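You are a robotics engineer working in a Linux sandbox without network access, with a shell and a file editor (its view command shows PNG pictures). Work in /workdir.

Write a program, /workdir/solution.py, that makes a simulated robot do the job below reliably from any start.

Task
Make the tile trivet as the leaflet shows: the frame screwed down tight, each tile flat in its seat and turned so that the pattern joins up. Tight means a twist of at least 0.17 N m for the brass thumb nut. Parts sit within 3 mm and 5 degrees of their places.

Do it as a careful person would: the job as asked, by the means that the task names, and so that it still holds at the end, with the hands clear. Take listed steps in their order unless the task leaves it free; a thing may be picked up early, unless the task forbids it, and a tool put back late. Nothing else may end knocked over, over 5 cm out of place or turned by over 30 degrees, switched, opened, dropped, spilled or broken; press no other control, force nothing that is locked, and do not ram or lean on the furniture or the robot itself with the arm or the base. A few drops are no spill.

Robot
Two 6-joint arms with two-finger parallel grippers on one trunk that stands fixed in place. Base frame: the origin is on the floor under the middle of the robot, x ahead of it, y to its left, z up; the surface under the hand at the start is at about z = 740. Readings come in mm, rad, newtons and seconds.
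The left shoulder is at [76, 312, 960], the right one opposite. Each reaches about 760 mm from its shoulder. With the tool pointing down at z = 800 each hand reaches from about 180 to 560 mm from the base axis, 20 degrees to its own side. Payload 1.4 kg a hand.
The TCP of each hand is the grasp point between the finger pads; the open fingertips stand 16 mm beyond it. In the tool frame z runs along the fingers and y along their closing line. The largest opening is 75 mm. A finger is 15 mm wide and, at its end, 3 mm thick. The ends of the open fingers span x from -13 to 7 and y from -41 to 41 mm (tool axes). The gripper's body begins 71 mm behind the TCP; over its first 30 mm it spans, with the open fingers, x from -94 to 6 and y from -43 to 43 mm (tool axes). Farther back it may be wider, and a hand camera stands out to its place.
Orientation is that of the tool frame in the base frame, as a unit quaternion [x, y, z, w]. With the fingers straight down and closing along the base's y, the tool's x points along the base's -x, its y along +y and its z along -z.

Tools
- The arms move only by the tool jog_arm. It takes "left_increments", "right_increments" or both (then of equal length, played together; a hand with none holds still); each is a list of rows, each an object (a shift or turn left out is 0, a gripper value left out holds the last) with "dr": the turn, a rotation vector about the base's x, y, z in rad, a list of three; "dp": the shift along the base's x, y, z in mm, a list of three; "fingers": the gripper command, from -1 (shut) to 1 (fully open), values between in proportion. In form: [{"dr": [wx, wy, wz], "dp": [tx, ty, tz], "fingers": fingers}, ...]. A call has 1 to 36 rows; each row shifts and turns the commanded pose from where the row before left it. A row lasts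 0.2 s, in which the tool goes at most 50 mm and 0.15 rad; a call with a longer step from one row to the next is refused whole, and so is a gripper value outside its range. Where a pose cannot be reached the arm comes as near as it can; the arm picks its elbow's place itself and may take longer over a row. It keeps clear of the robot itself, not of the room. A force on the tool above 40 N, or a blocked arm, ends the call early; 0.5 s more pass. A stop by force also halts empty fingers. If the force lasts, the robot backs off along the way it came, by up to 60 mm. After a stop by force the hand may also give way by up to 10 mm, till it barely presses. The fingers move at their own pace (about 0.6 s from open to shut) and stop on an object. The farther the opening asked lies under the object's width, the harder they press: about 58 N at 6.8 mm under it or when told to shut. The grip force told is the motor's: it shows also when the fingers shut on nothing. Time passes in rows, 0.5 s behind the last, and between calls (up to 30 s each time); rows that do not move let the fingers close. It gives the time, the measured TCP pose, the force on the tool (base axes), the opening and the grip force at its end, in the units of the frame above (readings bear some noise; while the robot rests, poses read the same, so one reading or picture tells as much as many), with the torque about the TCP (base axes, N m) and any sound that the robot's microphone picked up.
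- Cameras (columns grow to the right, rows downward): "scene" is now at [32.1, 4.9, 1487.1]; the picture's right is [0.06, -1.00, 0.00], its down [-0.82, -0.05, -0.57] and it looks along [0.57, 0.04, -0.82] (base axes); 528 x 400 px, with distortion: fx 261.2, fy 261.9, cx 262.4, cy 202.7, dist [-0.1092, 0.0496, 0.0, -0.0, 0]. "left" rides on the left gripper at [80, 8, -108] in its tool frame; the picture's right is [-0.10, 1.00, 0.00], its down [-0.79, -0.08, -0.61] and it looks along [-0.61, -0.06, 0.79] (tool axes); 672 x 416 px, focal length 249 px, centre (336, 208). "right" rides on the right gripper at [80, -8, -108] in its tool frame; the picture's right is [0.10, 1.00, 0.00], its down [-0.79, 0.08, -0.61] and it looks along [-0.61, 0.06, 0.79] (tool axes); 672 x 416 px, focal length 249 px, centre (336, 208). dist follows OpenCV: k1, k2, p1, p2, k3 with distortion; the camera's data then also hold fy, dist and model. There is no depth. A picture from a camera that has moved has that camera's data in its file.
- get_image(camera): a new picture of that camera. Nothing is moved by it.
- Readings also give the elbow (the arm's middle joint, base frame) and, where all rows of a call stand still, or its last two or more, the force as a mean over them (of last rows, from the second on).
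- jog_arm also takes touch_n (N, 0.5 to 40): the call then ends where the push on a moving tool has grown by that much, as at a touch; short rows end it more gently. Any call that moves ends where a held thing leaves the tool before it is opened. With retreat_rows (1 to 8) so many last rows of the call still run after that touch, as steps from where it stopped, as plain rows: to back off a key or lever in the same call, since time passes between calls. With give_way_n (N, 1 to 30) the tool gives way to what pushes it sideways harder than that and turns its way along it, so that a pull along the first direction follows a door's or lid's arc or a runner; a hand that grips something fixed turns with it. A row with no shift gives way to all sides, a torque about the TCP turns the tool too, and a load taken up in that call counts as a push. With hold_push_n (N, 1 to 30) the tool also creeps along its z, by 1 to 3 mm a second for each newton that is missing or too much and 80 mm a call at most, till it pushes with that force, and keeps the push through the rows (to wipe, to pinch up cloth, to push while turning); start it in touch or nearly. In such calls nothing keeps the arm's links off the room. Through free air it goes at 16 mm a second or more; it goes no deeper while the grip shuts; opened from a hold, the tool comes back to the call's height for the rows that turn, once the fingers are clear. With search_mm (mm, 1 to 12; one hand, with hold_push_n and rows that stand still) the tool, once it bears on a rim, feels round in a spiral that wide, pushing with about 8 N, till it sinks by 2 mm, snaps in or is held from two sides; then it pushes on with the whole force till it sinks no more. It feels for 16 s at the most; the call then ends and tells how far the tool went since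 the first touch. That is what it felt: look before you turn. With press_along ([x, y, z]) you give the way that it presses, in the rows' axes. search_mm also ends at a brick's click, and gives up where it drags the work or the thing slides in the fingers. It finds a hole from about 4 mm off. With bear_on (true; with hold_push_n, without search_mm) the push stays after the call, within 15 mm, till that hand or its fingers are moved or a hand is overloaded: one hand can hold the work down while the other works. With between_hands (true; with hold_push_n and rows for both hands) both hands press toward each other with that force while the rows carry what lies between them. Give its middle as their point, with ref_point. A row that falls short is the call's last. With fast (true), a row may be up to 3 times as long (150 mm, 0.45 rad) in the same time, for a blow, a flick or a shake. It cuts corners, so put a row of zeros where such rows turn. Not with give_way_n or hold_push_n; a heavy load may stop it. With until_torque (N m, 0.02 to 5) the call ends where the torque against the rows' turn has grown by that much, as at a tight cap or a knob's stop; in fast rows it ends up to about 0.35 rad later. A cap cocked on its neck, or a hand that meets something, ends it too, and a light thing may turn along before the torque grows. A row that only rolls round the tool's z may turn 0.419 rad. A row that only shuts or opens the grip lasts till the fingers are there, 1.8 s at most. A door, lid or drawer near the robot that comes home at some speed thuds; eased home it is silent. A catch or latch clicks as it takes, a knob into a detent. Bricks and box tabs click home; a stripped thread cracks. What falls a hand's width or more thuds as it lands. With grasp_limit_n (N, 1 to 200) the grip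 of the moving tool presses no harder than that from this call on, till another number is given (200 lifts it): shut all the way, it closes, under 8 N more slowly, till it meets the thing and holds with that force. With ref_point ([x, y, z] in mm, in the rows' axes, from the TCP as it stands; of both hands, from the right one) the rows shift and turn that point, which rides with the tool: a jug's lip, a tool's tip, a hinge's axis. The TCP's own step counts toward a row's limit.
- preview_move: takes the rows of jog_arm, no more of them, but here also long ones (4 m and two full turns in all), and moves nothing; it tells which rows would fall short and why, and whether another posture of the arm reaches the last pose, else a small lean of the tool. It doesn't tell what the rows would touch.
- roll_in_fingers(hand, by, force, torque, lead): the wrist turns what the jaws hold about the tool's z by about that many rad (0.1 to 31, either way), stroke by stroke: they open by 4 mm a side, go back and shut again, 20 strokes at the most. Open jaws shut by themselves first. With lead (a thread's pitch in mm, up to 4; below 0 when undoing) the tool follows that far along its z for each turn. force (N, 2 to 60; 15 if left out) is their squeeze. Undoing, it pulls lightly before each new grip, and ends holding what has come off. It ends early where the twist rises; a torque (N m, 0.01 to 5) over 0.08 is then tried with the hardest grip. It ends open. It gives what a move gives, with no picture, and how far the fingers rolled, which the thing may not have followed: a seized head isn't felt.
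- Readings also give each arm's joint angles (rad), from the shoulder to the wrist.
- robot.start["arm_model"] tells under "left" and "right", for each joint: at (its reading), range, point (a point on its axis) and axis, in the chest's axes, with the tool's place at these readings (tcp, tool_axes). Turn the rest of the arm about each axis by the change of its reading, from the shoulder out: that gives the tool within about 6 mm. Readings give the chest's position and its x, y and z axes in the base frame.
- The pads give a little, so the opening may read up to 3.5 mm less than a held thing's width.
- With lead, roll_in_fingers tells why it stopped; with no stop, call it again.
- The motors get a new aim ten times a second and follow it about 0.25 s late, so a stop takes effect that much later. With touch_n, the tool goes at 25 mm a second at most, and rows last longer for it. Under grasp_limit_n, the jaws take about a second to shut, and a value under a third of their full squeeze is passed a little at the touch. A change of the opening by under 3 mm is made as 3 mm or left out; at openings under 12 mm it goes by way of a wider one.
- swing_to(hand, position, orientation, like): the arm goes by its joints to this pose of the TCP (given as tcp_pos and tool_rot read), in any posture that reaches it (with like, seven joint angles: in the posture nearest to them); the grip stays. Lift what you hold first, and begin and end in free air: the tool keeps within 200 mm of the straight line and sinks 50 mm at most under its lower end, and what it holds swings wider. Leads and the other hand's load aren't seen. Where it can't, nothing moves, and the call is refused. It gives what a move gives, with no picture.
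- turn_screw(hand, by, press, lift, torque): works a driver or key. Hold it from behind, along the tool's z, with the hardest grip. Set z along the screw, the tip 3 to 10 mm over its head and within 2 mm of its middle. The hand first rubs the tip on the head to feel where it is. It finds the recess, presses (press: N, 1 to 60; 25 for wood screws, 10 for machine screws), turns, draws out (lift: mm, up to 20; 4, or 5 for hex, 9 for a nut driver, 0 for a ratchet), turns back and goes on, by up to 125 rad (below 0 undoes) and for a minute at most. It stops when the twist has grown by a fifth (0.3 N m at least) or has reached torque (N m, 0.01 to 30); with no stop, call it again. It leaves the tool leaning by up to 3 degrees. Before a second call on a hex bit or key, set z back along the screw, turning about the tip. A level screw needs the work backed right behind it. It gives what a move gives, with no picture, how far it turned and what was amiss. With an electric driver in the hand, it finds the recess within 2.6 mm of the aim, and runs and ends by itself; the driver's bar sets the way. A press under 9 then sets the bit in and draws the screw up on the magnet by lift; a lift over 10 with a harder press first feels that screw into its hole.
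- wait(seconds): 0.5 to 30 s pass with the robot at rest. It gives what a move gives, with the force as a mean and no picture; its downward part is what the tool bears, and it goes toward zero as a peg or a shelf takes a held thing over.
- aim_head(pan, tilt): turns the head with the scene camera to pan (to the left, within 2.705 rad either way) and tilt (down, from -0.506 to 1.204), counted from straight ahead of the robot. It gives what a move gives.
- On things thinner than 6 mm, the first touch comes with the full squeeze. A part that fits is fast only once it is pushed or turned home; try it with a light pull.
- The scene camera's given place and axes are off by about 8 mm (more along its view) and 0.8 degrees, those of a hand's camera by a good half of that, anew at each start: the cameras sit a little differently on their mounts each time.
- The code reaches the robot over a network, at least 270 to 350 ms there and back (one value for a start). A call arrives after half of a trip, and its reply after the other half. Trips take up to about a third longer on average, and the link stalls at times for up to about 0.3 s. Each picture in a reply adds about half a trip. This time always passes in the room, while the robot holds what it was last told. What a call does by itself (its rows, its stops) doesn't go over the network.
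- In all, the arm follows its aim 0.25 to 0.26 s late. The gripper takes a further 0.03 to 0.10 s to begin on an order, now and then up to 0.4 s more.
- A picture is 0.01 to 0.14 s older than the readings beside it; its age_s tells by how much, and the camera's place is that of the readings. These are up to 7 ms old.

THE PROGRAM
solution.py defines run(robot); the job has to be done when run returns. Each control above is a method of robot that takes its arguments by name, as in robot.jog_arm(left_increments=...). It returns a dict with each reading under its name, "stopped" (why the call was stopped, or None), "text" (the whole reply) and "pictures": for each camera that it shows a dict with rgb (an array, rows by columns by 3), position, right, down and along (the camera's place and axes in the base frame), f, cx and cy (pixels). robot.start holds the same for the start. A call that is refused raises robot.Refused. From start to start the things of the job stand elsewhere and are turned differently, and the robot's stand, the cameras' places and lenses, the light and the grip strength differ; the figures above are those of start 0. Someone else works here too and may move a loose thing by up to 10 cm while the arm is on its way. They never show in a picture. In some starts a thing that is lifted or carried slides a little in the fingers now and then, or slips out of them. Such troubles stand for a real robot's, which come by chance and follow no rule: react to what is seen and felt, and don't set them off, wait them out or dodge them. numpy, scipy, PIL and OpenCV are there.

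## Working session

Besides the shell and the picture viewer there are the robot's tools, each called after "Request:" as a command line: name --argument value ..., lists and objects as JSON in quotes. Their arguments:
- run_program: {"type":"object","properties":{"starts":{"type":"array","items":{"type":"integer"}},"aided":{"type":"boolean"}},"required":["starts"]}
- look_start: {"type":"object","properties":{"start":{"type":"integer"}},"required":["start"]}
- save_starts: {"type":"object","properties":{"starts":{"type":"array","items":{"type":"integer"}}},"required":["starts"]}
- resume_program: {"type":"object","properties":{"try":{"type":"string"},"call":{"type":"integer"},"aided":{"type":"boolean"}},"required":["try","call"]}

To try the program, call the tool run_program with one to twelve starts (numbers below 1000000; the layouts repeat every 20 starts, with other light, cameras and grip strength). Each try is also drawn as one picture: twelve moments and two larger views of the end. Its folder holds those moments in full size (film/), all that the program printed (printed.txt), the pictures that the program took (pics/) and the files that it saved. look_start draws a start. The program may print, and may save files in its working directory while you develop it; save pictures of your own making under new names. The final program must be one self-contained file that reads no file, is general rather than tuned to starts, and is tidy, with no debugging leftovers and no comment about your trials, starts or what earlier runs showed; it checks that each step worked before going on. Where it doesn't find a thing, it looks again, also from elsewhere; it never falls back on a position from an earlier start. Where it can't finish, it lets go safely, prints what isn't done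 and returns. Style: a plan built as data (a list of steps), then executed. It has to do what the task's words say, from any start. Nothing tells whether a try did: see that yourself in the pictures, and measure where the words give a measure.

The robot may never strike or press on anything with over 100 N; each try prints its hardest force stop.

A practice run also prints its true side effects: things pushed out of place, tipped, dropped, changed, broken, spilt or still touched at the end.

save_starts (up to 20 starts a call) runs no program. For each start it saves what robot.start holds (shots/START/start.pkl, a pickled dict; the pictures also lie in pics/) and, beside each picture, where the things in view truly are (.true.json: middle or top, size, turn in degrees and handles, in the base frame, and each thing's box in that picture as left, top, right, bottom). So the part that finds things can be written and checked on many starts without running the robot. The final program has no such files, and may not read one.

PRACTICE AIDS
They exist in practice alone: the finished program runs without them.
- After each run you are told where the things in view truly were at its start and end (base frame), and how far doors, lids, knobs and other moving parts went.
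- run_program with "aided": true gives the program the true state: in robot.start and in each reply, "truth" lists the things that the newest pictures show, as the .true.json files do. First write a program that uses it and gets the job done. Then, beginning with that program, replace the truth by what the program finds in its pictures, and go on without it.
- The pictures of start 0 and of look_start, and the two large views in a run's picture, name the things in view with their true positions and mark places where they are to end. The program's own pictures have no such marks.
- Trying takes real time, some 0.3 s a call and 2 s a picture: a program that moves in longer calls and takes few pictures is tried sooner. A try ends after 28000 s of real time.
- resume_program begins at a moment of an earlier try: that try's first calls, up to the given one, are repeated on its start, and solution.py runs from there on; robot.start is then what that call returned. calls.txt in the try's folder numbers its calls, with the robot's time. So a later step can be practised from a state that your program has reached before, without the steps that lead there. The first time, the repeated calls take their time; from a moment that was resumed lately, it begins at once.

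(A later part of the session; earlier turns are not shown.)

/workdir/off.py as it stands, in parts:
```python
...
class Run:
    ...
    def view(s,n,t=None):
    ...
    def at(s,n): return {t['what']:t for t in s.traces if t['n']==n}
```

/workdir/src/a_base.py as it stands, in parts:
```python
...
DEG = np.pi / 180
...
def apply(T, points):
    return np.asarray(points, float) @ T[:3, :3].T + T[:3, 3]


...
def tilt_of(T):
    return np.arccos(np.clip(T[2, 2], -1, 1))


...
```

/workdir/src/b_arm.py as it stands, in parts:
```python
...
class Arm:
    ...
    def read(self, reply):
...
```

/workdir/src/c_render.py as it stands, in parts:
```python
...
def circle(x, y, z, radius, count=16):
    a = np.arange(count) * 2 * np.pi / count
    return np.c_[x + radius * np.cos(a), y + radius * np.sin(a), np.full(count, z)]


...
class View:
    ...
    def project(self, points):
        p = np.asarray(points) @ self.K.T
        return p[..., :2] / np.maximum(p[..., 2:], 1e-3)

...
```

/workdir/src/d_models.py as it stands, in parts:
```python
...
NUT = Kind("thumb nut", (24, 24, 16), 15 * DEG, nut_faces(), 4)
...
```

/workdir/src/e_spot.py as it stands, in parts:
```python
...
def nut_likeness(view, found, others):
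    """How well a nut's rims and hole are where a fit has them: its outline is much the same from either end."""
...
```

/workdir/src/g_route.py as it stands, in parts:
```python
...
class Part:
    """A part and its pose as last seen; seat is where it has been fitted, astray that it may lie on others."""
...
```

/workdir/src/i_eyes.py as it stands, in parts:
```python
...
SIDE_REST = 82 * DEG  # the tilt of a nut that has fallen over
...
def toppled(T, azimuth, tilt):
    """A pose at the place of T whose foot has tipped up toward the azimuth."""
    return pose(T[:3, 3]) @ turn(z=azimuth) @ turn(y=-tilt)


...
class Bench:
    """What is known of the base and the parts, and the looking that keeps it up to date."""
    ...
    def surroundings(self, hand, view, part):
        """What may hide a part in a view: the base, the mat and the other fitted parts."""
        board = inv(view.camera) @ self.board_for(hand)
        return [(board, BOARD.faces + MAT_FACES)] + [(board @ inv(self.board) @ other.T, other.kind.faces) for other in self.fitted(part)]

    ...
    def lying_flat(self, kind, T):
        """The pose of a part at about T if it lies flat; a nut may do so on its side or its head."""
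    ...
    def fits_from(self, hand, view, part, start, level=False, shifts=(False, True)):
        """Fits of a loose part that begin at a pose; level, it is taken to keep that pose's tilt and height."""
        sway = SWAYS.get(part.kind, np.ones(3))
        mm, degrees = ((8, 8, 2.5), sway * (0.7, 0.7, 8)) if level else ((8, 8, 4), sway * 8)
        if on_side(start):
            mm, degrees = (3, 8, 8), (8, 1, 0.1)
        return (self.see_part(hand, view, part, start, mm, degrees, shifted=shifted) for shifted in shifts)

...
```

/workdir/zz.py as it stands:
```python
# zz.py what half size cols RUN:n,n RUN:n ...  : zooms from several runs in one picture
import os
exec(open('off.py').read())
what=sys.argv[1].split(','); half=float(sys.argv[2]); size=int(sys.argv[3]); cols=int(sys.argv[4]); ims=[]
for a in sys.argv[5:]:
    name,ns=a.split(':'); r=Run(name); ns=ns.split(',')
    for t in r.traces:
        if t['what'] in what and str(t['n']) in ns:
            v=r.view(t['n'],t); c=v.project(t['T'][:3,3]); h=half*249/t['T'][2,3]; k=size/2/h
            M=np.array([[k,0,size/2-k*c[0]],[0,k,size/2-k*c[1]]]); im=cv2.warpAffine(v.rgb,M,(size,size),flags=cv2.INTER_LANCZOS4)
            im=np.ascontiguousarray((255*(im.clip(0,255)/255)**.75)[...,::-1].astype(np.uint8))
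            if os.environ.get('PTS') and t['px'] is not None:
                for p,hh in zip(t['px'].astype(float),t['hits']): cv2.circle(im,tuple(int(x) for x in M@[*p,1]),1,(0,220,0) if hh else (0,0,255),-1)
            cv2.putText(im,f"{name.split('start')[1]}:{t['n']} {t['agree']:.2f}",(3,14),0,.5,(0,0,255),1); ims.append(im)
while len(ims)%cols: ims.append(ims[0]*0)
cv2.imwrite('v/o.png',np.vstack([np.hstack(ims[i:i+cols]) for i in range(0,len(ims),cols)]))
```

```bash
cd /workdir && grep "found thumb" runs/033_start76/log.txt | head -12; awk '$1>=875 && $1<=1290' runs/033_start76/log.txt | grep -v -E "found (middle|edge|corner)|felt|turned|tip off|seated|  odd" | cut -c1-170 | head -120; python3 zz.py part 60 320 4 033_start76:785,804,828,846
```

```text
  40    83   found thumb nut 0.72 [ 500.  -407.6  748. ] 0 
  40    83   found thumb nut 0.68 [ 606.4 -325.   756. ] 0 
  40    83   found thumb nut 0.66 [ 326.5 -236.2  748. ] 0 
  40    83   found thumb nut 0.62 [ 668.2 -213.3  756. ] 0 
 499   978   found thumb nut 0.73 [ 502.  -405.6  748. ] 0 astray
 499   978   found thumb nut 0.66 [ 606.4 -325.   756. ] 0 
 499   978   found thumb nut 0.62 [ 668.2 -213.3  756. ] 0 
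 783  1552   found thumb nut 0.57 [ 668.2 -213.3  756. ] 0 
 783  1552   found thumb nut 0.52 [ 648.2 -217.3  756. ] 0 
 794  1589   found thumb nut 0.5 [ 648.2 -217.3  756. ] 0 
 802  1633   found thumb nut 0.61 [ 630.9 -234.   761.3] 19 
 814  1677   found thumb nut 0.6 [ 646.4 -226.5  757. ] 3 
 875  1948 SEARCH (380, 300, 757.0)
 877  1956 SEARCH (600, 300, 757.0)
 877  1956 TAKE thumb nut right lean-135 side0 az-15 tip[-0.   0.   6.2] rough to [341.6   0. ] cost13.5
 880  1978   with right lean-135 side0 az-1 tip[-0.   0.   6.2] rough to [341.6   0. ] cost13.6 [649.6 -227.1 755.6 | 1.1 180.0 -0.0] 
 888  1990   weak part 0.57 54
 892  1998   closed 22.4 51.3
 894  2000   held anew 0.75 None [-0.5 0.1 -0.3 | -0.0 0.0 0.0]
 894  2000   hold off [-0.7 0.1 -1.8 | -0.3 -0.1 0.2] 22.4
 901  2018 TAKE thumb nut left lean100 side0 az-45 tip[ 5.2  0.  -1.2] rough to [341.6 -60. ] cost8.7
 904  2039   part again 0.55 0.33
 904  2039   weak part 0.55 82
 904  2039 TROUBLE put on the near left nut : the thumb nut is not where it was 
 912  2062   board moved [0.6 0.3 -0.0 | -0.0 -0.0 -0.0] 0.91
 914  2078 SEARCH (np.float64(342.88521355267744), np.float64(0.2511907682876098), 757.0)
 916  2090 SEARCH [530.6  74.7 757. ]
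 919  2101 SEARCH (380, -450, 757.0)
 919  2101   found thumb nut 0.5 [ 656.  -229.3  759.8] 0 
 921  2108 SEARCH (600, -450, 757.0)
 923  2114 SEARCH (380, -200, 757.0)
 923  2114   found thumb nut 0.3 [338.5   1.2 752.8] 9 
 923  2114 TAKE thumb nut right lean44 side0 az-0 tip[-0.1  0.  -2.5] final cost4.6
 925  2127   with right lean44 side0 az0 tip[-0.1  0.  -2.5] final cost4.6 [679.7 -221.6 754.0 | -0.0 0.0 -0.0] 
 938  2146   closed 22.6 50.9
 940  2148   held anew 0.82 None [0.1 -0.3 -0.8 | 0.8 -1.9 -0.7]
 940  2148   hold off [1.0 -0.3 -2.8 | 0.7 -2.0 -0.3] 22.6
 940  2148 INSERT near left nut drop 0 slant 0.0
 942  2155   at [-4.4 0.0 10.7 | 0.0 1.2 0.4] hold [5.3 -0.2 11.6] 1.24
 942  2155      miss [ 6.9  0.1  0.7 -0.  -0.7 -0. ]
 944  2157   at [-2.0 0.0 12.2 | -0.1 0.5 0.7] hold [5.2 -0.2 11.6] 1.24
 944  2157      miss [ 4.   0.1 -0.1  0.1 -0.5 -0. ]
 946  2159   at [-0.0 -0.0 11.7 | -0.2 0.1 0.8] hold [5.2 -0.3 11.6] 1.24
 946  2159      miss [ 1.1  0.2  0.2  0.1 -0.2 -0. ]
 948  2162   at [-1.1 -1.1 6.2 | -0.4 0.5 0.6] hold [5.2 -0.1 11.6] 1.24
 949  2162   at [-1.0 -1.3 6.2 | -0.4 0.5 0.6] hold [5.2 -0.2 11.6] 1.24
 953  2168 CHECKPOINT 953 put on the near left nut
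 953  2168 TIGHTEN near left nut left 100 -100 lean 0
 964  2200 STOPPED stopped in row 24 (left hand): the torque grew by the amount asked; the commanded pose is now the measured one
 977  2231 STOPPED stopped in row 21 (left hand): the torque grew by the amount asked; the commanded pose is now the measured one
 988  2259 STOPPED stopped in row 20 (left hand): the torque grew by the amount asked; the commanded pose is now the measured one
1013  2324 STOPPED stopped in row 3 (left hand): the torque grew by the amount asked; the commanded pose is now the measured one
1059  2456 STOPPED stopped in row 17 (left hand): the torque grew by the amount asked; the commanded pose is now the measured one
1076  2499 STOPPED stopped in row 3 (left hand): the torque grew by the amount asked; the commanded pose is now the measured one
1087  2519      then 0.38
1094  2531      then 0.4
1098  2537 CHECKPOINT 1098 tighten the near left nut
1098  2537 TAKE thumb nut right lean-70 side0 az10 tip[-5.8  0.   5.2] rough to [341.6 -60. ] cost8.9
1101  2554   part again 0.65 0.48
1101  2554 TROUBLE put on the near right nut : the thumb nut is not where it was 
1109  2579   board moved [0.4 0.7 0.0 | -0.0 -0.0 -0.0] 0.93
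1111  2594 SEARCH (np.float64(338.4741244883853), np.float64(1.2454911276015537), 757.0)
1113  2608 SEARCH [530.6  74.7 757. ]
1116  2620 SEARCH (380, -450, 757.0)
1118  2626 SEARCH (600, -450, 757.0)
1120  2633 SEARCH (380, -200, 757.0)
1122  2642 SEARCH (600, -200, 757.0)
1125  2661 SEARCH (380, 50, 757.0)
1127  2671 SEARCH (600, 50, 757.0)
1129  2681 SEARCH (380, 300, 757.0)
1131  2691 SEARCH (600, 300, 757.0)
1131  2691 TROUBLE put on the near right nut : no thumb nut is to be seen 
1137  2707   board moved [0.4 0.6 0.0 | -0.0 -0.0 -0.0] 0.92
1139  2722 SEARCH [530.6  74.7 757. ]
1142  2734 SEARCH (380, -450, 757.0)
1144  2740 SEARCH (600, -450, 757.0)
1146  2747 SEARCH (380, -200, 757.0)
1148  2758 SEARCH (600, -200, 757.0)
1151  2778 SEARCH (380, 50, 757.0)
1153  2789 SEARCH (600, 50, 757.0)
1155  2799 SEARCH (380, 300, 757.0)
1157  2809 SEARCH (600, 300, 757.0)
1157  2809 TROUBLE put on the near right nut : no thumb nut is to be seen 
1163  2825   board moved [0.4 0.6 0.0 | -0.0 -0.0 -0.0] 0.92
1165  2840 SEARCH [530.6  74.7 757. ]
1168  2852 SEARCH (380, -450, 757.0)
1170  2859 SEARCH (600, -450, 757.0)
1172  2865 SEARCH (380, -200, 757.0)
1172  2865   found thumb nut 0.29 [337.9   0.3 752.6] 14 
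1172  2865 TAKE thumb nut right lean-70 side0 az13 tip[-5.8  0.   5.2] rough to [341.6 -60. ] cost8.9
1174  2878   part again 0.72 0.5
1174  2878 TROUBLE put on the near right nut : the thumb nut is not where it was 
1182  2902   board moved [0.4 0.7 0.0 | -0.0 -0.0 -0.0] 0.92
1184  2918 SEARCH (np.float64(337.8570918721998), np.float64(0.32078826764245605), 757.0)
1186  2931 SEARCH [530.6  74.7 757. ]
1189  2943 SEARCH (380, -450, 757.0)
1191  2950 SEARCH (600, -450, 757.0)
1193  2956 SEARCH (380, -200, 757.0)
1195  2966 SEARCH (600, -200, 757.0)
1198  2986 SEARCH (380, 50, 757.0)
1200  2997 SEARCH (600, 50, 757.0)
1202  3006 SEARCH (380, 300, 757.0)
1204  3018 SEARCH (600, 300, 757.0)
1204  3018 TROUBLE put on the near right nut : no thumb nut is to be seen 
1210  3035   board moved [0.4 0.6 0.0 | -0.0 -0.0 -0.0] 0.92
1212  3050 SEARCH [530.6  74.7 757. ]
1215  3062 SEARCH (380, -450, 757.0)
1217  3068 SEARCH (600, -450, 757.0)
1219  3074 SEARCH (380, -200, 757.0)
1221  3083 SEARCH (600, -200, 757.0)
1224  3103 SEARCH (380, 50, 757.0)
1226  3114 SEARCH (600, 50, 757.0)
1228  3124 SEARCH (380, 300, 757.0)
1230  3134 SEARCH (600, 300, 757.0)
1230  3134 TROUBLE put on the near right nut : no thumb nut is to be seen 
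1236  3150   board moved [0.4 0.7 0.0 | -0.0 -0.0 -0.0] 0.93
1238  3164 SEARCH [530.6  74.7 757. ]
1241  3175 SEARCH (380, -450, 757.0)
1243  3181 SEARCH (600, -450, 757.0)
1245  3188 SEARCH (380, -200, 757.0)
1247  3198 SEARCH (600, -200, 757.0)
1250  3217 SEARCH (380, 50, 757.0)
1252  3227 SEARCH (600, 50, 757.0)
1254  3236 SEARCH (380, 300, 757.0)
1256  3245 SEARCH (600, 300, 757.0)
1256  3245 TROUBLE put on the near right nut : no thumb nut is to be seen 
1262  3260   board moved [0.4 0.6 0.0 | -0.0 -0.0 -0.0] 0.93
1264  3273 SEARCH [530.6  74.7 757. ]
1267  3284 SEARCH (380, -450, 757.0)
1269  3291 SEARCH (600, -450, 757.0)
1271  3297 SEARCH (380, -200, 757.0)
1273  3305 SEARCH (600, -200, 757.0)
```

View /workdir/v/o.png

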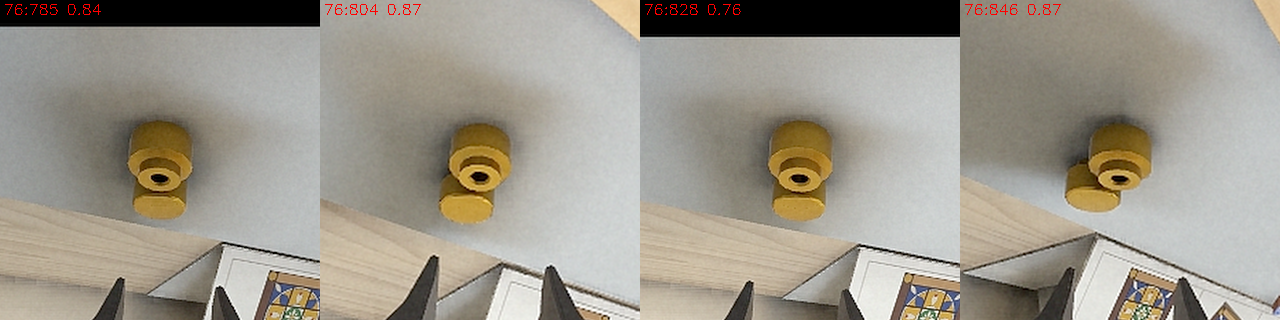

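```bash
cd /workdir && PTS=1 python3 zz.py part 40 320 4 033_start76:904,1101,1174 && cp v/o.png v/o1.png && python3 zz.py part 40 320 4 033_start76:904,1101,1174 && python3 -c "
import cv2,numpy as np
cv2.imwrite('v/o.png',np.vstack([cv2.imread('v/o.png'),cv2.imread('v/o1.png')]))"; awk '$1==904 || $1==1101 || $1==1174 || ($1>=1109 && $1<=1131)' runs/033_start76/log.txt | grep -v -E "found (middle|edge|corner)" | cut -c1-150
```

```text
 904  2039   odd 0.35 0.53 82
 904  2039   part again 0.55 0.33
 904  2039   odd 0.08 0.71 83
 904  2039   odd 0.18 0.41 83
 904  2039   odd 0.16 0.39 82
 904  2039   odd 0.0 0.45 82
 904  2039   odd 0.1 0.37 82
 904  2039   weak part 0.55 82
 904  2039 TROUBLE put on the near left nut : the thumb nut is not where it was 
1101  2554   odd 0.68 0.81 82
1101  2554   part again 0.65 0.48
1101  2554   odd 0.54 0.75 81
1101  2554   odd 0.44 0.63 0
1101  2554   odd 0.13 0.15 82
1101  2554   odd 0.7 0.68 179
1101  2554   odd 0.12 0.5 82
1101  2554 TROUBLE put on the near right nut : the thumb nut is not where it was 
1109  2579   board moved [0.4 0.7 0.0 | -0.0 -0.0 -0.0] 0.93
1111  2594 SEARCH (np.float64(338.4741244883853), np.float64(1.2454911276015537), 757.0)
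1111  2594   odd 0.0 0.0 0
1111  2594   odd 1.15 1.05 82
1111  2594   odd 0.01 0.0 2
1111  2594   odd 0.69 0.68 1
1111  2594   odd 0.7 0.65 82
1111  2594   odd 0.64 0.4 0
1111  2594   odd 0.38 0.35 1
1113  2608 SEARCH [530.6  74.7 757. ]
1113  2608   odd 0.2 0.46 82
1113  2608   odd 0.0 0.0 1
1113  2608   odd 0.0 0.0 0
1116  2620 SEARCH (380, -450, 757.0)
1118  2626 SEARCH (600, -450, 757.0)
1120  2633 SEARCH (380, -200, 757.0)
1120  2633   odd 0.07 0.45 82
1120  2633   odd 0.48 0.38 82
1120  2633   odd 0.31 0.35 82
1122  2642 SEARCH (600, -200, 757.0)
1122  2642   odd 0.12 0.39 180
1122  2642   odd 0.26 0.27 82
1122  2642   odd 0.0 0.0 0
1122  2642   odd -0.06 0.27 82
1122  2642   odd -0.11 0.24 82
1122  2642   odd -0.16 0.25 82
1125  2661 SEARCH (380, 50, 757.0)
1125  2661   odd 0.0 0.0 0
1125  2661   odd 1.07 0.75 180
1125  2661   odd 0.89 0.68 1
1125  2661   odd 0.08 0.5 82
1127  2671 SEARCH (600, 50, 757.0)
1127  2671   odd 0.0 0.0 1
1127  2671   odd 0.16 0.38 82
1127  2671   odd 0.0 0.0 0
1129  2681 SEARCH (380, 300, 757.0)
1129  2681   odd 0.26 0.43 82
1129  2681   odd 0.63 0.69 82
1129  2681   odd 0.06 0.4 82
1131  2691 SEARCH (600, 300, 757.0)
1131  2691   odd 0.0 0.0 0
1131  2691   odd 0.0 0.0 0
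1131  2691   odd -0.0 0.54 82
1131  2691   odd 0.33 0.78 82
1131  2691   odd 0.27 0.0 4
1131  2691 TROUBLE put on the near right nut : no thumb nut is to be seen 
1174  2878   odd 0.68 0.73 82
1174  2878   part again 0.72 0.5
1174  2878   odd 0.63 0.7 82
1174  2878   odd 1.02 0.72 82
1174  2878   odd -0.05 0.11 82
1174  2878   odd 0.62 0.56 82
1174  2878   odd 0.57 0.5 81
1174  2878 TROUBLE put on the near right nut : the thumb nut is not where it was 
```

View /workdir/v/o.png

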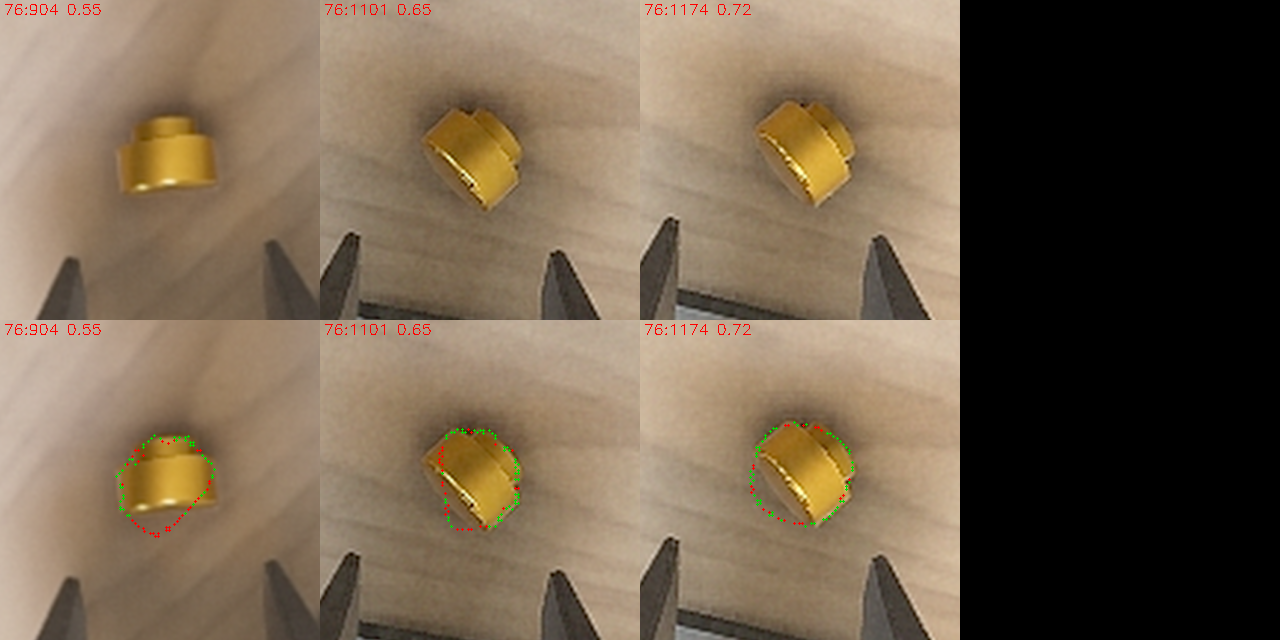

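```bash
cd /workdir && cat src/c_render.py
```

```text
# ---------------------------------------------------------------- drawing models and fitting them to pictures

MAT, WOOD = (150, 155, 165), (170, 145, 115)


@dataclass
class Face:
    points: np.ndarray
    normal: np.ndarray
    colour: np.ndarray
    texture: np.ndarray = None


def hull_faces(points, colour, side_shade=0.55, top=None, texture=None):
    """The faces of the convex body round the points; the upward one may have its own look."""
    points = np.asarray(points, float)
    planes, faces = [], []
    for plane in ConvexHull(points).equations:
        if any(norm(plane - other) < 1e-4 for other in planes):
            continue
        planes.append(plane)
        n = plane[:3]
        ring = points[np.abs(points @ n + plane[3]) < 1e-4]
        d = ring - ring.mean(0)
        ring = ring[np.argsort(np.arctan2(d @ np.cross(n, d[0]), d @ d[0]))]
        shade = side_shade + (1 - side_shade) * max(n[2], 0)
        is_top = n[2] > 0.999
        look = np.array(top if is_top and top is not None else colour, np.float32) * shade
        faces.append(Face(ring, n, look, texture if is_top else None))
    return faces


def box(xs, ys, zs, colour, **look):
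    return hull_faces(list(itertools.product(xs, ys, zs)), colour, **look)


def circle(x, y, z, radius, count=16):
    a = np.arange(count) * 2 * np.pi / count
    return np.c_[x + radius * np.cos(a), y + radius * np.sin(a), np.full(count, z)]


def lathe(x, y, profile, colour, count=16, **look):
    return hull_faces(np.vstack([circle(x, y, z, r, count) for r, z in profile]), colour, **look)


def placed(T, faces):
    """The faces of a model, carried into another frame."""
    return [Face(apply(T, f.points), T[:3, :3] @ f.normal, f.colour,
                 None if f.texture is None else (f.texture[0], T @ f.texture[1])) for f in faces]


@dataclass
class View:
    """A picture without lens distortion; camera is where the readings put it."""
    rgb: np.ndarray
    K: np.ndarray
    camera: np.ndarray
    clear: np.ndarray

    def project(self, points):
        p = np.asarray(points) @ self.K.T
        return p[..., :2] / np.maximum(p[..., 2:], 1e-3)

    def rays(self, pixels):
        pixels = np.asarray(pixels, float)
        return np.concatenate([pixels, np.ones(pixels.shape[:-1] + (1,))], -1) @ np.linalg.inv(self.K).T

    def crop(self, left, top, right, bottom, scale=1):
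        """A part of the picture, made smaller by a whole factor."""
        h, w = self.clear.shape
        left, top = int(np.clip(left, 0, w - 8 * scale)), int(np.clip(top, 0, h - 8 * scale))
        cols = max(8, (int(min(right, w)) - left) // scale)
        rows = max(8, (int(min(bottom, h)) - top) // scale)
        part = np.s_[top:top + rows * scale, left:left + cols * scale]
        K = rescaled(self.K - [[0, 0, left], [0, 0, top], [0, 0, 0]], 1 / scale)
        rgb = cv2.resize(self.rgb[part], (cols, rows), interpolation=cv2.INTER_AREA)
        clear = cv2.resize(self.clear[part].astype(np.float32), (cols, rows), interpolation=cv2.INTER_AREA)
        return View(rgb, K, self.camera, clear > 0.99)


def rescaled(K, factor):
    return np.array([[factor, 0, (factor - 1) / 2], [0, factor, (factor - 1) / 2], [0, 0, 1]]) @ K


def make_view(picture):
    K = np.array([[picture["f"], 0, picture["cx"]], [0, picture.get("fy", picture["f"]), picture["cy"]], [0, 0, 1]])
    rgb = np.asarray(picture["rgb"], np.float32)
    if picture.get("dist") is not None:
        rgb = cv2.undistort(rgb, K, np.asarray(picture["dist"], float))
    axes = np.column_stack([picture["right"], picture["down"], picture["along"]])
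    camera = pose(picture["position"], Rotation.from_matrix(axes).as_matrix())
    return View(rgb, K, camera, np.ones(rgb.shape[:2], bool))


def clip_near(points, near=12.0):
    if points[:, 2].min() >= near:
        return points
    kept = []
    for a, b in zip(points, np.roll(points, -1, 0)):
        if a[2] >= near:
            kept.append(a)
        if (a[2] >= near) != (b[2] >= near):
            kept.append(a + (b - a) * (near - a[2]) / (b[2] - a[2]))
    return np.array(kept).reshape(-1, 3)


def render(view, bodies, fine, background):
    """Draws (pose in the camera's frame, faces) pairs.

    Gives the picture, and at fine times its size the inverse depth and the index of the body.
    """
    h, w = view.clear.shape
    K = rescaled(view.K, fine)
    K_inv = np.linalg.inv(K)
    size = np.array([w * fine, h * fine])
    nearness = np.zeros(size[::-1], np.float32)
    label = np.zeros(size[::-1], np.int16)
    colours, owners, textured = [np.float32(background)], [-1], []
    for index, (T, faces) in enumerate(bodies):
        R, t = T[:3, :3], T[:3, 3]
        eye = -R.T @ t
        for face in faces:
            offset = face.normal @ (face.points[0] - eye)
            if offset > -0.05:
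                continue
            points = clip_near(face.points @ R.T + t)
            if len(points) < 3:
                continue
            pixels = points @ K[:2].T / points[:, 2:]
            low = np.maximum(np.floor(pixels.min(0)), 0).astype(int)
            high = np.minimum(np.ceil(pixels.max(0)) + 1, size).astype(int)
            if (high <= low).any():
                continue
            part = np.s_[low[1]:high[1], low[0]:high[0]]
            u = np.arange(low[0], high[0], dtype=np.float32)
            v = np.arange(low[1], high[1], dtype=np.float32)[:, None]
            inside = convex_mask(pixels, u, v)
            a, b, c = np.float32(R @ face.normal @ K_inv / offset)
            near = a * u + (b * v + c)
            inside &= near > nearness[part]
            np.copyto(nearness[part], near, where=inside)
            np.copyto(label[part], len(colours), where=inside)
            if face.texture is not None:
                textured.append((len(colours), part, low, face.texture[0], T @ face.texture[1]))
            colours.append(face.colour)
            owners.append(index)
    image = np.take(np.array(colours).clip(0, 255).astype(np.uint8), label, axis=0)
    for number, part, low, bitmap, T in textured:
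        H = (K - [[0, 0, low[0]], [0, 0, low[1]], [0, 0, 0]]) @ T[:3, [0, 1, 3]]
        inside = label[part] == number
        drawn = cv2.warpPerspective(bitmap, H, inside.shape[::-1], borderMode=cv2.BORDER_REPLICATE)
        np.copyto(image[part], drawn, where=inside[..., None])
    image = cv2.resize(image, (w, h), interpolation=cv2.INTER_AREA).astype(np.float32)
    return image, nearness, np.take(np.array(owners, np.int8), label)


def convex_mask(corners, u, v):
    """Which pixels of the grid (u across, v down) lie in the convex polygon."""
    step = np.concatenate([corners[1:], corners[:1]]) - corners
    dv = np.where(np.abs(step[:, 1]) < 1e-9, 1e-9, step[:, 1])
    t = (v - corners[:, 1]) / dv
    crossing = corners[:, 0] + t * step[:, 0]
    hit = (t >= 0) & (t <= 1)
    first = np.where(hit, crossing, np.inf).min(1, keepdims=True).astype(np.float32)
    last = np.where(hit, crossing, -np.inf).max(1, keepdims=True).astype(np.float32)
    return (u >= first) & (u <= last)


OPPONENT = np.float32([[0.33, 0.33, 0.33], [0.6, 0, -0.6], [-0.4, 0.8, -0.4]])


def opponent(rgb, blur):
    return cv2.GaussianBlur(cv2.transform(rgb, OPPONENT), (0, 0), blur)


def profiles(image, centres, normals, reach):
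    """Slope of the colour along each normal, in steps of half a pixel."""
    steps = np.arange(-2 * reach - 1, 2 * reach + 2) * 0.5
    grid = (centres[:, None] + steps[:, None] * normals[:, None]).astype(np.float32)
    values = cv2.remap(image, grid, None, cv2.INTER_CUBIC, borderMode=cv2.BORDER_REPLICATE)
    return values[:, 2:] - values[:, :-2]


def edge_samples(drawn, spacing):
    """Points on the edges of a drawn picture, with the edges' normals."""
    gx = cv2.Sobel(drawn, cv2.CV_32F, 1, 0, scale=0.125)
    gy = cv2.Sobel(drawn, cv2.CV_32F, 0, 1, scale=0.125)
    ones = np.ones((1, 3), np.float32)
    xx, xy, yy = (cv2.transform(m, ones) for m in (gx * gx, gx * gy, gy * gy))
    energy = xx + yy
    h, w = (np.array(energy.shape) // spacing) * spacing
    cells = energy[:h, :w].reshape(h // spacing, spacing, w // spacing, spacing).swapaxes(1, 2)
    cells = cells.reshape(h // spacing, w // spacing, -1)
    row, col = np.nonzero(cells.max(2) > 16)
    best = cells[row, col].argmax(1)
    v, u = row * spacing + best // spacing, col * spacing + best % spacing
    crest = energy[v, u] > 0.6 * cv2.dilate(energy, np.ones((3, 3)))[v, u]
    xx, xy, yy = (cv2.GaussianBlur(m, (0, 0), 1.2)[v, u] for m in (xx, xy, yy))
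    straight = np.hypot(xx - yy, 2 * xy) > 0.6 * (xx + yy)
    angle = 0.5 * np.arctan2(2 * xy, xx - yy)
    keep = crest & straight
    return np.c_[u, v][keep].astype(float), np.c_[np.cos(angle), np.sin(angle)][keep]


def look_up(image, pixels):
    h, w = image.shape[:2]
    index = np.rint(pixels).astype(int)
    return image[np.clip(index[..., 1], 0, h - 1), np.clip(index[..., 0], 0, w - 1)]


def match_profiles(drawn, seen, centres, normals, outline, reach, half=3):
    """For each edge point the three best shifts along its normal, and how well they match.

    On the outline, where the ground's colour isn't known, a step to any colour counts nearly as much.
    """
    window = np.exp(-0.5 * (np.arange(-2 * half, 2 * half + 1) * 0.5 / (0.6 * half)) ** 2).astype(np.float32)
    model = profiles(drawn, centres, normals, half)
    real = profiles(seen, centres, normals, half + reach)
    weighted = model * window[:, None]
    slides = sliding_window_view(real, len(window), axis=1)
    dot = np.einsum("nkcs,nsc->nk", slides, weighted)
    shape = np.einsum("nsc,nc->ns", weighted, model[:, 2 * half]) / (np.linalg.norm(model[:, 2 * half], axis=1)[:, None] + 1e-6)
    dot = np.maximum(dot, 0.87 * outline[:, None] * np.linalg.norm(np.einsum("nkcs,ns->nkc", slides, shape), axis=2))
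    power = sliding_window_view((real ** 2).sum(2), len(window), axis=1) @ window
    own = (model * weighted).sum((1, 2))[:, None]
    score = dot / np.sqrt(own * (power + 0.02 * own + 8))
    before, at, after = score[:, :-2], score[:, 1:-1], score[:, 2:]
    peaks = np.where((at >= before) & (at > after), at, 0)
    order = np.argsort(-peaks, axis=1)[:, :3]
    before, at, after, peaks = (np.take_along_axis(m, order, 1) for m in (before, at, after, peaks))
    between = 0.5 * (before - after) / np.minimum(before - 2 * at + after, -1e-6)
    return (order + 1 + np.clip(between, -0.5, 0.5)) * 0.5 - reach, np.maximum(peaks, 0)


@dataclass
class Edges:
    """Edge points of a model (camera frame) and where the picture shows such edges."""
    pixels: np.ndarray
    normals: np.ndarray
    points: np.ndarray
    shifts: np.ndarray
    scores: np.ndarray


def find_edges(view, T, faces, others, reach, fine, background, spacing, lowest):
    drawn, nearness, owner = render(view, [(T, faces)] + list(others), fine, background)
    drawn = opponent(drawn, 0.9)
    pixels, normals = edge_samples(drawn, spacing)
    sides = (pixels[:, None] + np.array([-1.5, 0, 1.5])[:, None] * normals[:, None] + 0.5) * fine - 0.5
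    near = look_up(nearness, sides)
    front = near.argmax(1)[:, None]
    owners = look_up(owner, sides)
    mine = np.take_along_axis(owners, front, 1)[:, 0] == 0
    clear = cv2.erode(view.clear.astype(np.uint8), np.ones((5, 5)), borderValue=0)
    points = view.rays(pixels) / np.maximum(near.max(1), 1e-6)[:, None]
    keep = mine & (look_up(clear, pixels) > 0) & (apply(inv(T), points)[:, 2] > lowest)
    if keep.sum() < 8:
        return None
    pixels, normals, points = pixels[keep], normals[keep], points[keep]
    shifts, scores = match_profiles(drawn, opponent(view.rgb, 0.6), pixels, normals, owners[keep].any(1), reach)
    scores = scores * (look_up(clear, pixels[:, None] + shifts[..., None] * normals[:, None]) > 0)
    return Edges(pixels, normals, points, shifts, scores)


def edge_jacobian(view, points, normals, origin):
    """Pixels along each normal for a shift of the body and a turn about its origin."""
    z = points[:, 2:]
    g = normals * [view.K[0, 0], view.K[1, 1]]
    g = np.c_[g, -(g * points[:, :2] / z).sum(1)] / z
    return np.c_[g, np.cross(points - origin, g)]


@dataclass
class Fit:
    """A pose in the camera's frame, its covariance, and the share of edge points that agree."""
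    T: np.ndarray
    cov: np.ndarray
    agree: float = 0.0
    count: int = 0
    points: np.ndarray = None
    hits: np.ndarray = None

    def spread(self, point=(0, 0, 0)):
        """Standard deviation (mm) of a point of the body, in its worst direction."""
        J = np.c_[np.eye(3), np.cross(self.T[:3, :3] @ np.asarray(point, float), np.eye(3))]
        return float(np.sqrt(np.linalg.eigvalsh(J @ self.cov @ J.T)[-1]))


def solve_edges(view, edges, T, expected, prior, reach):
    """The pose that agrees with most matched edges; prior is the information about expected."""
    local = apply(inv(T), edges.points)
    quality = edges.scores ** 4
    trust = min(1.0, (30 / len(local)) ** 0.5) / 0.45 ** 2
    for width in np.geomspace(max(reach * 0.6, 0.8), 0.6, 10):
        points = apply(T, local)
        slid = ((view.project(points) - edges.pixels) * edges.normals).sum(1)
        error = edges.shifts - slid[:, None]
        weight = quality * np.exp(-0.5 * (error / width) ** 2)
        weight /= weight.sum(1, keepdims=True) + 0.15
        J = edge_jacobian(view, points, edges.normals, T[:3, 3])
        scale = trust * (0.6 / width) ** 2
        information = scale * (J.T * weight.sum(1)) @ J + prior
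        pull = scale * J.T @ (weight * error).sum(1) + prior @ gap(expected, T)
        T = moved(T, np.linalg.solve(information, pull))
    hits = ((np.abs(error) < 1.0) & (edges.scores > 0.6)).any(1)
    return Fit(T, np.linalg.inv(information), float(hits.mean()), len(hits), local, hits)


def extent(view, T, faces, margin):
    points = apply(T, np.vstack([f.points for f in faces]))
    if points[:, 2].min() < 12:
        return 0, 0, view.clear.shape[1], view.clear.shape[0]
    pixels = view.project(points)
    return (*(pixels.min(0) - margin), *(pixels.max(0) + margin))


def loose_prior(mm, degrees):
    return np.diag(1 / np.r_[np.full(3, mm), np.full(3, degrees * DEG)] ** 2)


def fit(view, T, faces, prior, passes, others=(), fixed_to_it=(), background=MAT, expected=None, lowest=-np.inf):
    """Moves a model (pose T in the camera's frame) till its edges lie on the picture's.

    Each pass gives the factor by which the picture is made smaller and the reach in its pixels.
    At full size, edges below the model's height lowest are left out: shadows pass for them too easily.
    """
    expected = T if expected is None else expected
    result = Fit(T, np.linalg.inv(prior))
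    for number, (scale, reach) in enumerate(passes):
        part = view.crop(*extent(view, result.T, faces, (reach + 6) * scale), scale)
        fine = 3 if number == len(passes) - 1 else 2
        spacing = 3 if part.clear.size > 6000 else 2
        carried = result.T @ inv(T)
        around = list(others) + [(carried @ place, shape) for place, shape in fixed_to_it]
        edges = find_edges(part, result.T, faces, around, reach, fine, background, spacing, lowest if scale == 1 else -np.inf)
        if edges is None:
            return Fit(T, np.linalg.inv(prior))
        result = solve_edges(part, edges, result.T, expected, prior, reach)
    return result


def features(rgb, clear):
    """Colour edges of like strength whatever the light."""
    image = opponent(np.log(rgb + 25), 0.8) * np.float32([0.6, 1, 1])
    g = np.dstack([cv2.Sobel(image, cv2.CV_32F, 1, 0, scale=0.125), cv2.Sobel(image, cv2.CV_32F, 0, 1, scale=0.125)])
    g /= np.sqrt((g ** 2).sum(2, keepdims=True) + 0.03 ** 2)
    return g * cv2.erode(clear.astype(np.uint8), np.ones((3, 3)))[..., None]


def correlate(image, template):
    return sum(cv2.matchTemplate(np.ascontiguousarray(image[..., c:c + 3]), np.ascontiguousarray(template[..., c:c + 3]),
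                                 cv2.TM_CCORR) for c in (0, 3))


def search(view, T, faces, reach, scale, spins=(0,), background=MAT):
    """Swings a model about the camera to where, within reach pixels, it looks most like the picture."""
    part = view.crop(*extent(view, T, faces, reach + 4 * scale), scale)
    pad = reach // scale
    seen = np.pad(features(part.rgb, part.clear), ((pad, pad), (pad, pad), (0, 0)))
    best = (-1, T)
    for spin in spins:
        trial = T @ turn(z=spin)
        drawn, _, owner = render(part, [(trial, faces)], 2, background)
        if owner.max() < 0:
            continue
        template = features(drawn, np.ones_like(part.clear))
        score = correlate(seen, template) / ((template ** 2).sum() + 1e-6)
        v, u = np.unravel_index(score.argmax(), score.shape)
        if score[v, u] > best[0]:
            centre = np.argwhere(owner == 0).mean(0)[::-1] / 2
            a, b = (r / norm(r) for r in part.rays([centre, centre + [u - pad, v - pad]]))
            best = (score[v, u], turn(*np.cross(a, b)) @ trial)
    return best[1]
```

```bash
cd /workdir && cat hdr.py nutset.py | head -80; cat src/g_route.py
```

```text
import glob as _g
for _f in sorted(_g.glob('/workdir/src/*.py')): exec(compile(open(_f).read(),_f,'exec'))
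import pickle,json,sys
np.set_printoptions(precision=2,suppress=True,linewidth=170)
exec(compile(open('/workdir/devlib.py').read(),'/workdir/devlib.py','exec'))
exec(open('off.py').read())
import re
# dataset: (name, n, view, believed T, bench, true axis)
def bench(r):
    st=pickle.load(open(sorted(glob.glob(r.d+'/state*.pkl'),key=lambda f:int(f.split('state')[-1][:-4]))[2],'rb'))
    B=Bench.__new__(Bench); B.board=st['board']; B.parts=[]; return B
class H: board=None
def axis(yaw,tilt): return (turn(z=yaw*DEG)@turn(y=-tilt*DEG))[:3,2]
items=[]
for name in('031_start11','031_start31'):
    r=Run(name); B=bench(r)
    for t in r.traces:
        if t['what']=='nut':
            n=t['n']; items.append((name,n,r.view(n,t),t['camera']@t['T'],B,'A' if n<40 else 'B' if 54<n<68 else 'up'))
r=Run('025_start11'); B=bench(r)
for n,c in((441,'A'),(696,'B'),(722,'inv'),(724,'inv'),(817,'inv'),(829,'inv'),(841,'inv'),(466,'up'),(487,'up'),(792,'up')):
    t=r.at(n)['part']; items.append((r.d[-11:],n,r.view(n,t),t['camera']@t['T'],B,c))
for s in (0,4,5,14,17,19):
    r=Run(f'025_start{s}'); B=bench(r)
    ns=[int(l.split()[0]) for l in open(r.d+'/log.txt') if 'TAKE thumb' in l][:6]
    for n in ns:
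        t=next((t for t in r.traces if t['n']>n and t['what']=='part'),None)
        items.append((r.d[-11:],t['n'],r.view(t['n'],t),t['camera']@t['T'],B,'up'))
out=[]
t0=time.time()
for name,n,v,T,B,c in items:
    part=Part(NUT,T); fits=[]
    for az,ang in [(0,0),(0,np.pi)]+[(a,SIDE_REST) for a in np.arange(16)*np.pi/8]:
        start=B.resting(NUT,pose(T[:3,3])@turn(z=az)@turn(y=-ang))
        mm,deg=((3,8,8),(8,1,.1)) if on_side(start) else ((8,8,2.5),(.1,.1,.1))
        fits.append(B.see_part(H,v,part,start,mm,deg,shifted=True))
    out.append((name,n,v,c,fits))
print(len(out),time.time()-t0)
pickle.dump([(a,b,vars(v),c,[(f.T,f.agree) for f in fs]) for a,b,v,c,fs in out],open('nutset.pkl','wb'))

# ---------------------------------------------------------------- choosing hands, grips and routes


@dataclass(eq=False)
class Part:
    """A part and its pose as last seen; seat is where it has been fitted, astray that it may lie on others."""
    kind: Kind
    T: np.ndarray
    seat: object = None
    failures: int = 0
    astray: bool = False


@dataclass
class Gate:
    """A narrow place on the way into a seat: its offset in the base's axes, and the error that it allows."""
    x: float
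    y: float
    height: float
    room: float
    depth: float = 2.1  # so far under it a part has passed
    tries: tuple = (0, 0, 0)  # how much farther from the camera to aim, try by try

    def over(self, place):
        return shift(self.x, self.y, self.height) @ place


@dataclass(eq=False)
class Seat:
    """Where a part belongs, in the base's frame; stop is the height down to which it merely slides."""
    name: str
    kind: Kind
    T: np.ndarray
    gates: list
    stop: float = 0.0


@dataclass(eq=False)
class Grip:
    """The tool's pose in a part's frame; a rough grip is not square and only good for fetching."""
    tool: np.ndarray
    width: float
    cost: float
    rough: bool = False

    @property
    def opening(self):
        return min(self.width + 14, FULL_OPENING)


@functools.cache
def grips_for(kind):
    """The ways to hold a part, leaving out those that its symmetry repeats."""
    made = []

    def add(azimuth, lean, back, height, cost=0.0):
        tip = (-back - 6 * max(0, 1 - lean / 45), 0, height - kind.size[2] / 2)
        tool = turn(z=azimuth * DEG) @ hand_pose(tip, 0, lean * DEG)
        made.append(Grip(tool, kind.size[1], cost + ((lean - 12) / 25) ** 2))

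    if kind in RAILS:
        for lean, back in itertools.product((10, 22, 34, 44), (27, 42, 60)):
            add(0, lean, back, 2.6, (back / 50) ** 2)
    elif kind is NUT:
        for lean in (0, 12, 24, 33, 40, 44, 48):
            add(0, lean, 0, 5.5)
        for angle in (-37, -49, -70, -135, -156, 100, 127):  # from all round, for a nut that has fallen over
            depth = 2.6 if angle < -90 else 4.5
            tool = shift(z=2.5) @ turn(y=-angle * DEG) @ FINGERS_DOWN @ shift(depth, 0, depth) @ pose(-TIP)
            made.append(Grip(tool, kind.size[1], 1.0, True))
        for azimuth, lean in itertools.product((-90, 90, -45, 45, -135, 135), (12, 33, 44)):  # by its two ends, or aslant
            tool = turn(y=np.pi / 2) @ turn(z=azimuth * DEG) @ hand_pose((lean / 7.5 - 6, 0, -5), 0, lean * DEG)
            made.append(Grip(tool, 18, 2.0, True) if abs(azimuth) == 90 else Grip(tool, 26, 4.0, True))
    else:
        for azimuth in range(0, round(kind.period / DEG), 90):
            for lean, back, height in itertools.product((0, 12, 24, 33, 40, 46), (0, 10), (4.5, 7.5)):
                add(azimuth, lean, back, height, back / 8 + (height > 5) * 0.7)
            add(azimuth, -20, 0, 8, 3)  # for a tile close before the robot's stand
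    return made


class Obstacles:
    """Boxes, given as (pose, half sizes), that a hand has to stay clear of."""

    def __init__(self, boxes):
        self.inverse = np.array([inv(T) for T, _ in boxes])
        self.half = np.array([half for _, half in boxes], float)

    def distances(self, points):
        local = np.einsum("nij,pj->npi", self.inverse[:, :3, :3], points) + self.inverse[:, None, :3, 3]
        beyond = np.abs(local) - self.half[:, None]
        return (np.linalg.norm(np.maximum(beyond, 0), axis=2) + np.minimum(beyond.max(2), 0)).min(0)

    def clearance(self, tool, opening):
        points, radii = hand_points(opening)
        return (self.distances(apply(tool, points)) - radii).min()


def fixture_boxes(board):
    def block(xs, ys, top):
        return board @ shift(np.mean(xs), np.mean(ys), top - BOARD_Z - 50), (np.ptp(xs) / 2, np.ptp(ys) / 2, 50)

    whole, half, jig = (-1000, 1000), (-BOARD_HALF, BOARD_HALF), (-BOARD_HALF - 10, BOARD_HALF + 10)
    boxes = [block(whole, whole, TABLE_Z), block(MAT_X, MAT_Y, MAT_Z), block(half, half, BOARD_Z),
             block(jig, (-74, 74), MAT_Z + 6), block((-14, 14), jig, MAT_Z + 6)]
    for a, b in SIGNS:
        boxes.append(block((a * STUD - 4, a * STUD + 4), (b * STUD - 4, b * STUD + 4), BOARD_Z + STUD_HEIGHT))
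    wall = (board @ shift(y=WALL_Y + 500), (1000, 500, 1000))
    return boxes + [block(xs, BATTENS_Y, BATTEN_TOP) for xs in BATTENS_X] + [wall]


def part_box(part):
    margin = 0 if part.seat else 2.5
    return part.T, np.array(part.kind.size) / 2 + [margin, margin, margin / 2]


def reach_cost(hand, tool):
    """Nothing in a comfortable posture, more near the joints' ends, infinite beyond them."""
    margin, elbow = hand.margin(tool), hand.joints_for(tool)[2]
    return np.inf if margin < 0.01 else 3 * max(0.0, 1 - margin / 0.3) ** 2 + 4 * max(0.0, (1 - elbow) / 0.4) ** 2


def on_side(T):
    return abs(T[2, 2]) < 0.6


def twins(kind, T):
    """The poses in which a part looks the same; of a nut on its side only those with a level y axis."""
    return [T @ turn(z=angle) for angle in np.arange(0, 2 * np.pi - 1e-6, np.pi if on_side(T) else kind.period)]


def nearest_twin(kind, T, like):
    return min(twins(kind, T), key=lambda twin: norm(gap(twin, like)[3:]))


def tipped(kind):
    """How a part may be tipped as it enters, with the cost: a rail can go on its studs a little aslant."""
    angles = [0] + [s * a for a in range(4, 21, 2) for s in (1, -1)] if kind is LIGHT_RAIL else [0]
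    return [(shift(z=-5.5) @ turn(x=angle * DEG) @ shift(z=5.5), (angle / 11) ** 2) for angle in angles]


def drop_height(obstacles, tool, grip):
    """How far above its seat a part has to be let go for the opening fingers to stay clear."""
    return next((lift for lift in np.arange(0, 8, 0.5)
                 if obstacles.clearance(shift(z=lift) @ tool, grip.width + 5) > 0.7), np.inf)


def stroke_ends(hand, nut, tool):
    """How far the hand can swing about a nut's axis, its elbow well bent: back, and in the screwing sense."""
    def easy(angle):
        T = swung(nut, angle * DEG, tool)
        return hand.margin(T) > 0.12 and hand.joints_for(T)[2] > 0.78

    return [max(itertools.takewhile(lambda a: easy(sense * a), range(0, 101, 4)), default=0) * sense * DEG for sense in (1, -1)]


def screwing_grip(hands, stud):
    """The hand, and its pose in the middle of a stroke, that turn a nut in the longest easy strokes.

    Leaning fingers hold best a little beyond the nut's middle.
    """
    def worth(way):
        hand, tool = way
        return np.ptp(stroke_ends(hand, stud, tool)) - 0.3 * tilt_of(tool @ FINGERS_DOWN)

    tools = [shift(x=2 * tilt_of(grip.tool @ FINGERS_DOWN)) @ grip.tool for grip in grips_for(NUT) if not grip.rough]
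    return max(((hand, pose(stud[:3, 3]) @ turn(z=bearing(hand.name, stud[:, 3])) @ tool) for hand in hands for tool in tools), key=worth)


@dataclass
class Options:
    """For each hand and grip the cost of holding a part at a place, and the part's pose that is meant."""
    cost: np.ndarray
    poses: dict


def options(hands, kind, T, obstacles, seated=False):
    grips = grips_for(kind)
    found = Options(np.full((len(hands), len(grips)), np.inf), {})
    ways = itertools.product(enumerate(hands), enumerate(grips), twins(kind, T), tipped(kind)[:None if seated else 1])
    for (h, hand), (g, grip), place, (tip, cost) in ways:
        tool = place @ tip @ grip.tool
        if seated and grip.rough or np.cos(yaw_of(tool @ FINGERS_DOWN) - bearing(hand.name, tool[:, 3])) < -0.5:
            continue
        cost += reach_cost(hand, tool)
        if cost >= found.cost[h, g]:
            continue
        if not seated:
            clearance = obstacles.clearance(tool, grip.opening)
            cost += np.inf if clearance < 0.8 else max(0.0, 2.5 - clearance)
        elif kind is not NUT:
            cost += drop_height(obstacles, tool, grip) * 0.6
        cost += 0.1 * (1 - np.cos(yaw_of(tool @ FINGERS_DOWN) - bearing(hand.name, tool[:, 3])))
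        if cost < found.cost[h, g]:
            found.cost[h, g], found.poses[h, g] = cost, place
    return found


@dataclass
class Move:
    """One carry: take the part at start, and bring it to end, which may be its seat."""
    cost: float
    hand: Hand = None
    grip: Grip = None
    start: np.ndarray = None
    end: np.ndarray = None
    final: bool = False


def cheapest(kind, ways):
    return (ways.cost + [grip.cost for grip in grips_for(kind)]).min()


def best_move(hands, kind, here, there):
    grips = grips_for(kind)
    total = here.cost + there.cost + [grip.cost for grip in grips] + 3
    h, g = np.unravel_index(total.argmin(), total.shape)
    if not np.isfinite(total[h, g]):
        return Move(np.inf)
    return Move(total[h, g], hands[h], grips[g], here.poses[h, g], there.poses[h, g])


def first_move(hands, kind, here, seat, stops):
    """The first carry of the cheapest way to a seat, with up to two changes of grip on the table."""
    direct = best_move(hands, kind, here, seat)
    direct.final = True
    if direct.cost < 9:
        return direct
    stops = stops()
    last = [best_move(hands, kind, stop, seat).cost for stop in stops]
    moves = [direct]
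    for stop, rest in zip(stops, last):
        move = best_move(hands, kind, here, stop)
        move.cost += min([rest] + [best_move(hands, kind, stop, other).cost + cost for other, cost in zip(stops, last)])
        moves.append(move)
    return min(moves, key=lambda move: move.cost)
```

```bash
cd /workdir && cat > n1.py <<'EOF'
exec(open('off.py').read())
def bench(r):
    st=pickle.load(open(sorted(glob.glob(r.d+'/state*.pkl'),key=lambda f:int(f.split('state')[-1][:-4]))[2],'rb'))
    B=Bench.__new__(Bench); B.board=st['board']; B.parts=[]; return B
class H: board=None
r=Run('033_start76'); B=bench(r); ims=[]
for n in (904,1101):
    t=r.at(n)['part']; v=r.view(n,t); T=t['camera']@t['T']; print(n,T[:3,3],t['camera'][:3,3])
    part=Part(NUT,T); row=[]
    for az in np.arange(16)*np.pi/8:
        start=B.lying_flat(NUT,toppled(T,az,SIDE_REST))
        f=list(B.fits_from(H,v,part,start,shifts=(True,)))[0]
        W=v.camera@f.T
        print(round(az/DEG),round(f.agree,2),round(nut_likeness(v,f,B.surroundings(H,v,part)),2),W[:3,3],round(np.arctan2(-W[1,2],-W[0,2])/DEG),round(tilt_of(W)/DEG))
        c=v.project(t['T'][:3,3]); h=25*249/t['T'][2,3]; size=160; k=size/2/h
        M=np.array([[k,0,size/2-k*c[0]],[0,k,size/2-k*c[1]]]); im=np.ascontiguousarray(cv2.warpAffine(v.rgb,M,(size,size),flags=cv2.INTER_LANCZOS4).clip(0,255)[...,::-1].astype(np.uint8))
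        for p,hh in zip(v.project(apply(f.T,f.points)),f.hits): cv2.circle(im,tuple(int(x) for x in M@[*p,1]),1,(0,220,0) if hh else (0,0,255),-1)
        cv2.putText(im,f"{az/DEG:.0f} {f.agree:.2f}",(3,14),0,.5,(0,0,255),1); ims.append(im)
cv2.imwrite('v/o.png',np.vstack([np.hstack(ims[i:i+8]) for i in range(0,len(ims),8)]))
EOF
python3 n1.py
```

```text
904 [339.1   3.2 746.5] [288.4  59.  908.7]
0 0.41 0.4 [339.6   7.2 745.7] 8 83
22 0.45 0.34 [336.2  10.1 752.8] 18 82
45 0.52 0.29 [335.8   7.4 755. ] 40 82
68 0.41 0.19 [334.9  10.8 751.1] 93 83
90 0.41 0.21 [334.3  11.3 751.4] 96 82
112 0.62 0.72 [337.8   8.  745. ] 129 82
135 0.57 0.36 [332.4   7.5 753.4] 137 81
158 0.57 0.34 [332.7   7.2 752.7] 137 81
180 0.44 0.46 [338.2   3.7 747.4] 176 82
202 0.43 0.21 [334.9   7.6 748.9] -175 82
225 0.56 0.27 [334.9   8.2 748. ] -124 82
247 0.53 0.25 [333.9   8.7 749.8] -121 82
270 0.34 0.14 [335.5   4.7 743.3] -102 82
292 0.46 0.2 [337.8   0.8 738.8] -72 83
315 0.53 0.14 [337.    7.5 753.6] -44 83
337 0.47 0.21 [335.2   9.1 751.1] -19 81
1101 [341.3   9.9 748. ] [236.5 -28.9 898.5]
0 0.62 0.69 [345.7   8.4 745.1] 8 82
22 0.65 0.69 [346.2   8.7 744.3] 13 82
45 0.58 0.52 [338.6   6.3 755.5] 50 82
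68 0.64 0.56 [337.4   6.1 756.5] 56 83
90 0.56 0.64 [340.1   8.8 750.5] 97 81
112 0.37 0.14 [332.1  10.  751.4] 122 82
135 0.45 0.66 [339.4  10.5 745.1] 139 82
158 0.4 0.31 [333.4   8.2 752.6] 163 82
180 0.55 0.29 [339.9   7.  748.1] -169 82
202 0.61 0.39 [340.1   6.7 747.8] -164 82
225 0.38 0.25 [338.4   5.2 752.1] -133 83
247 0.37 0.35 [335.    6.7 750.5] -105 82
270 0.49 0.61 [336.4   8.8 750.3] -83 82
292 0.42 0.51 [335.5   7.4 749.4] -64 81
315 0.44 0.37 [342.4   6.3 748.5] -43 81
337 0.56 0.45 [341.6   7.  749.6] -22 82
```

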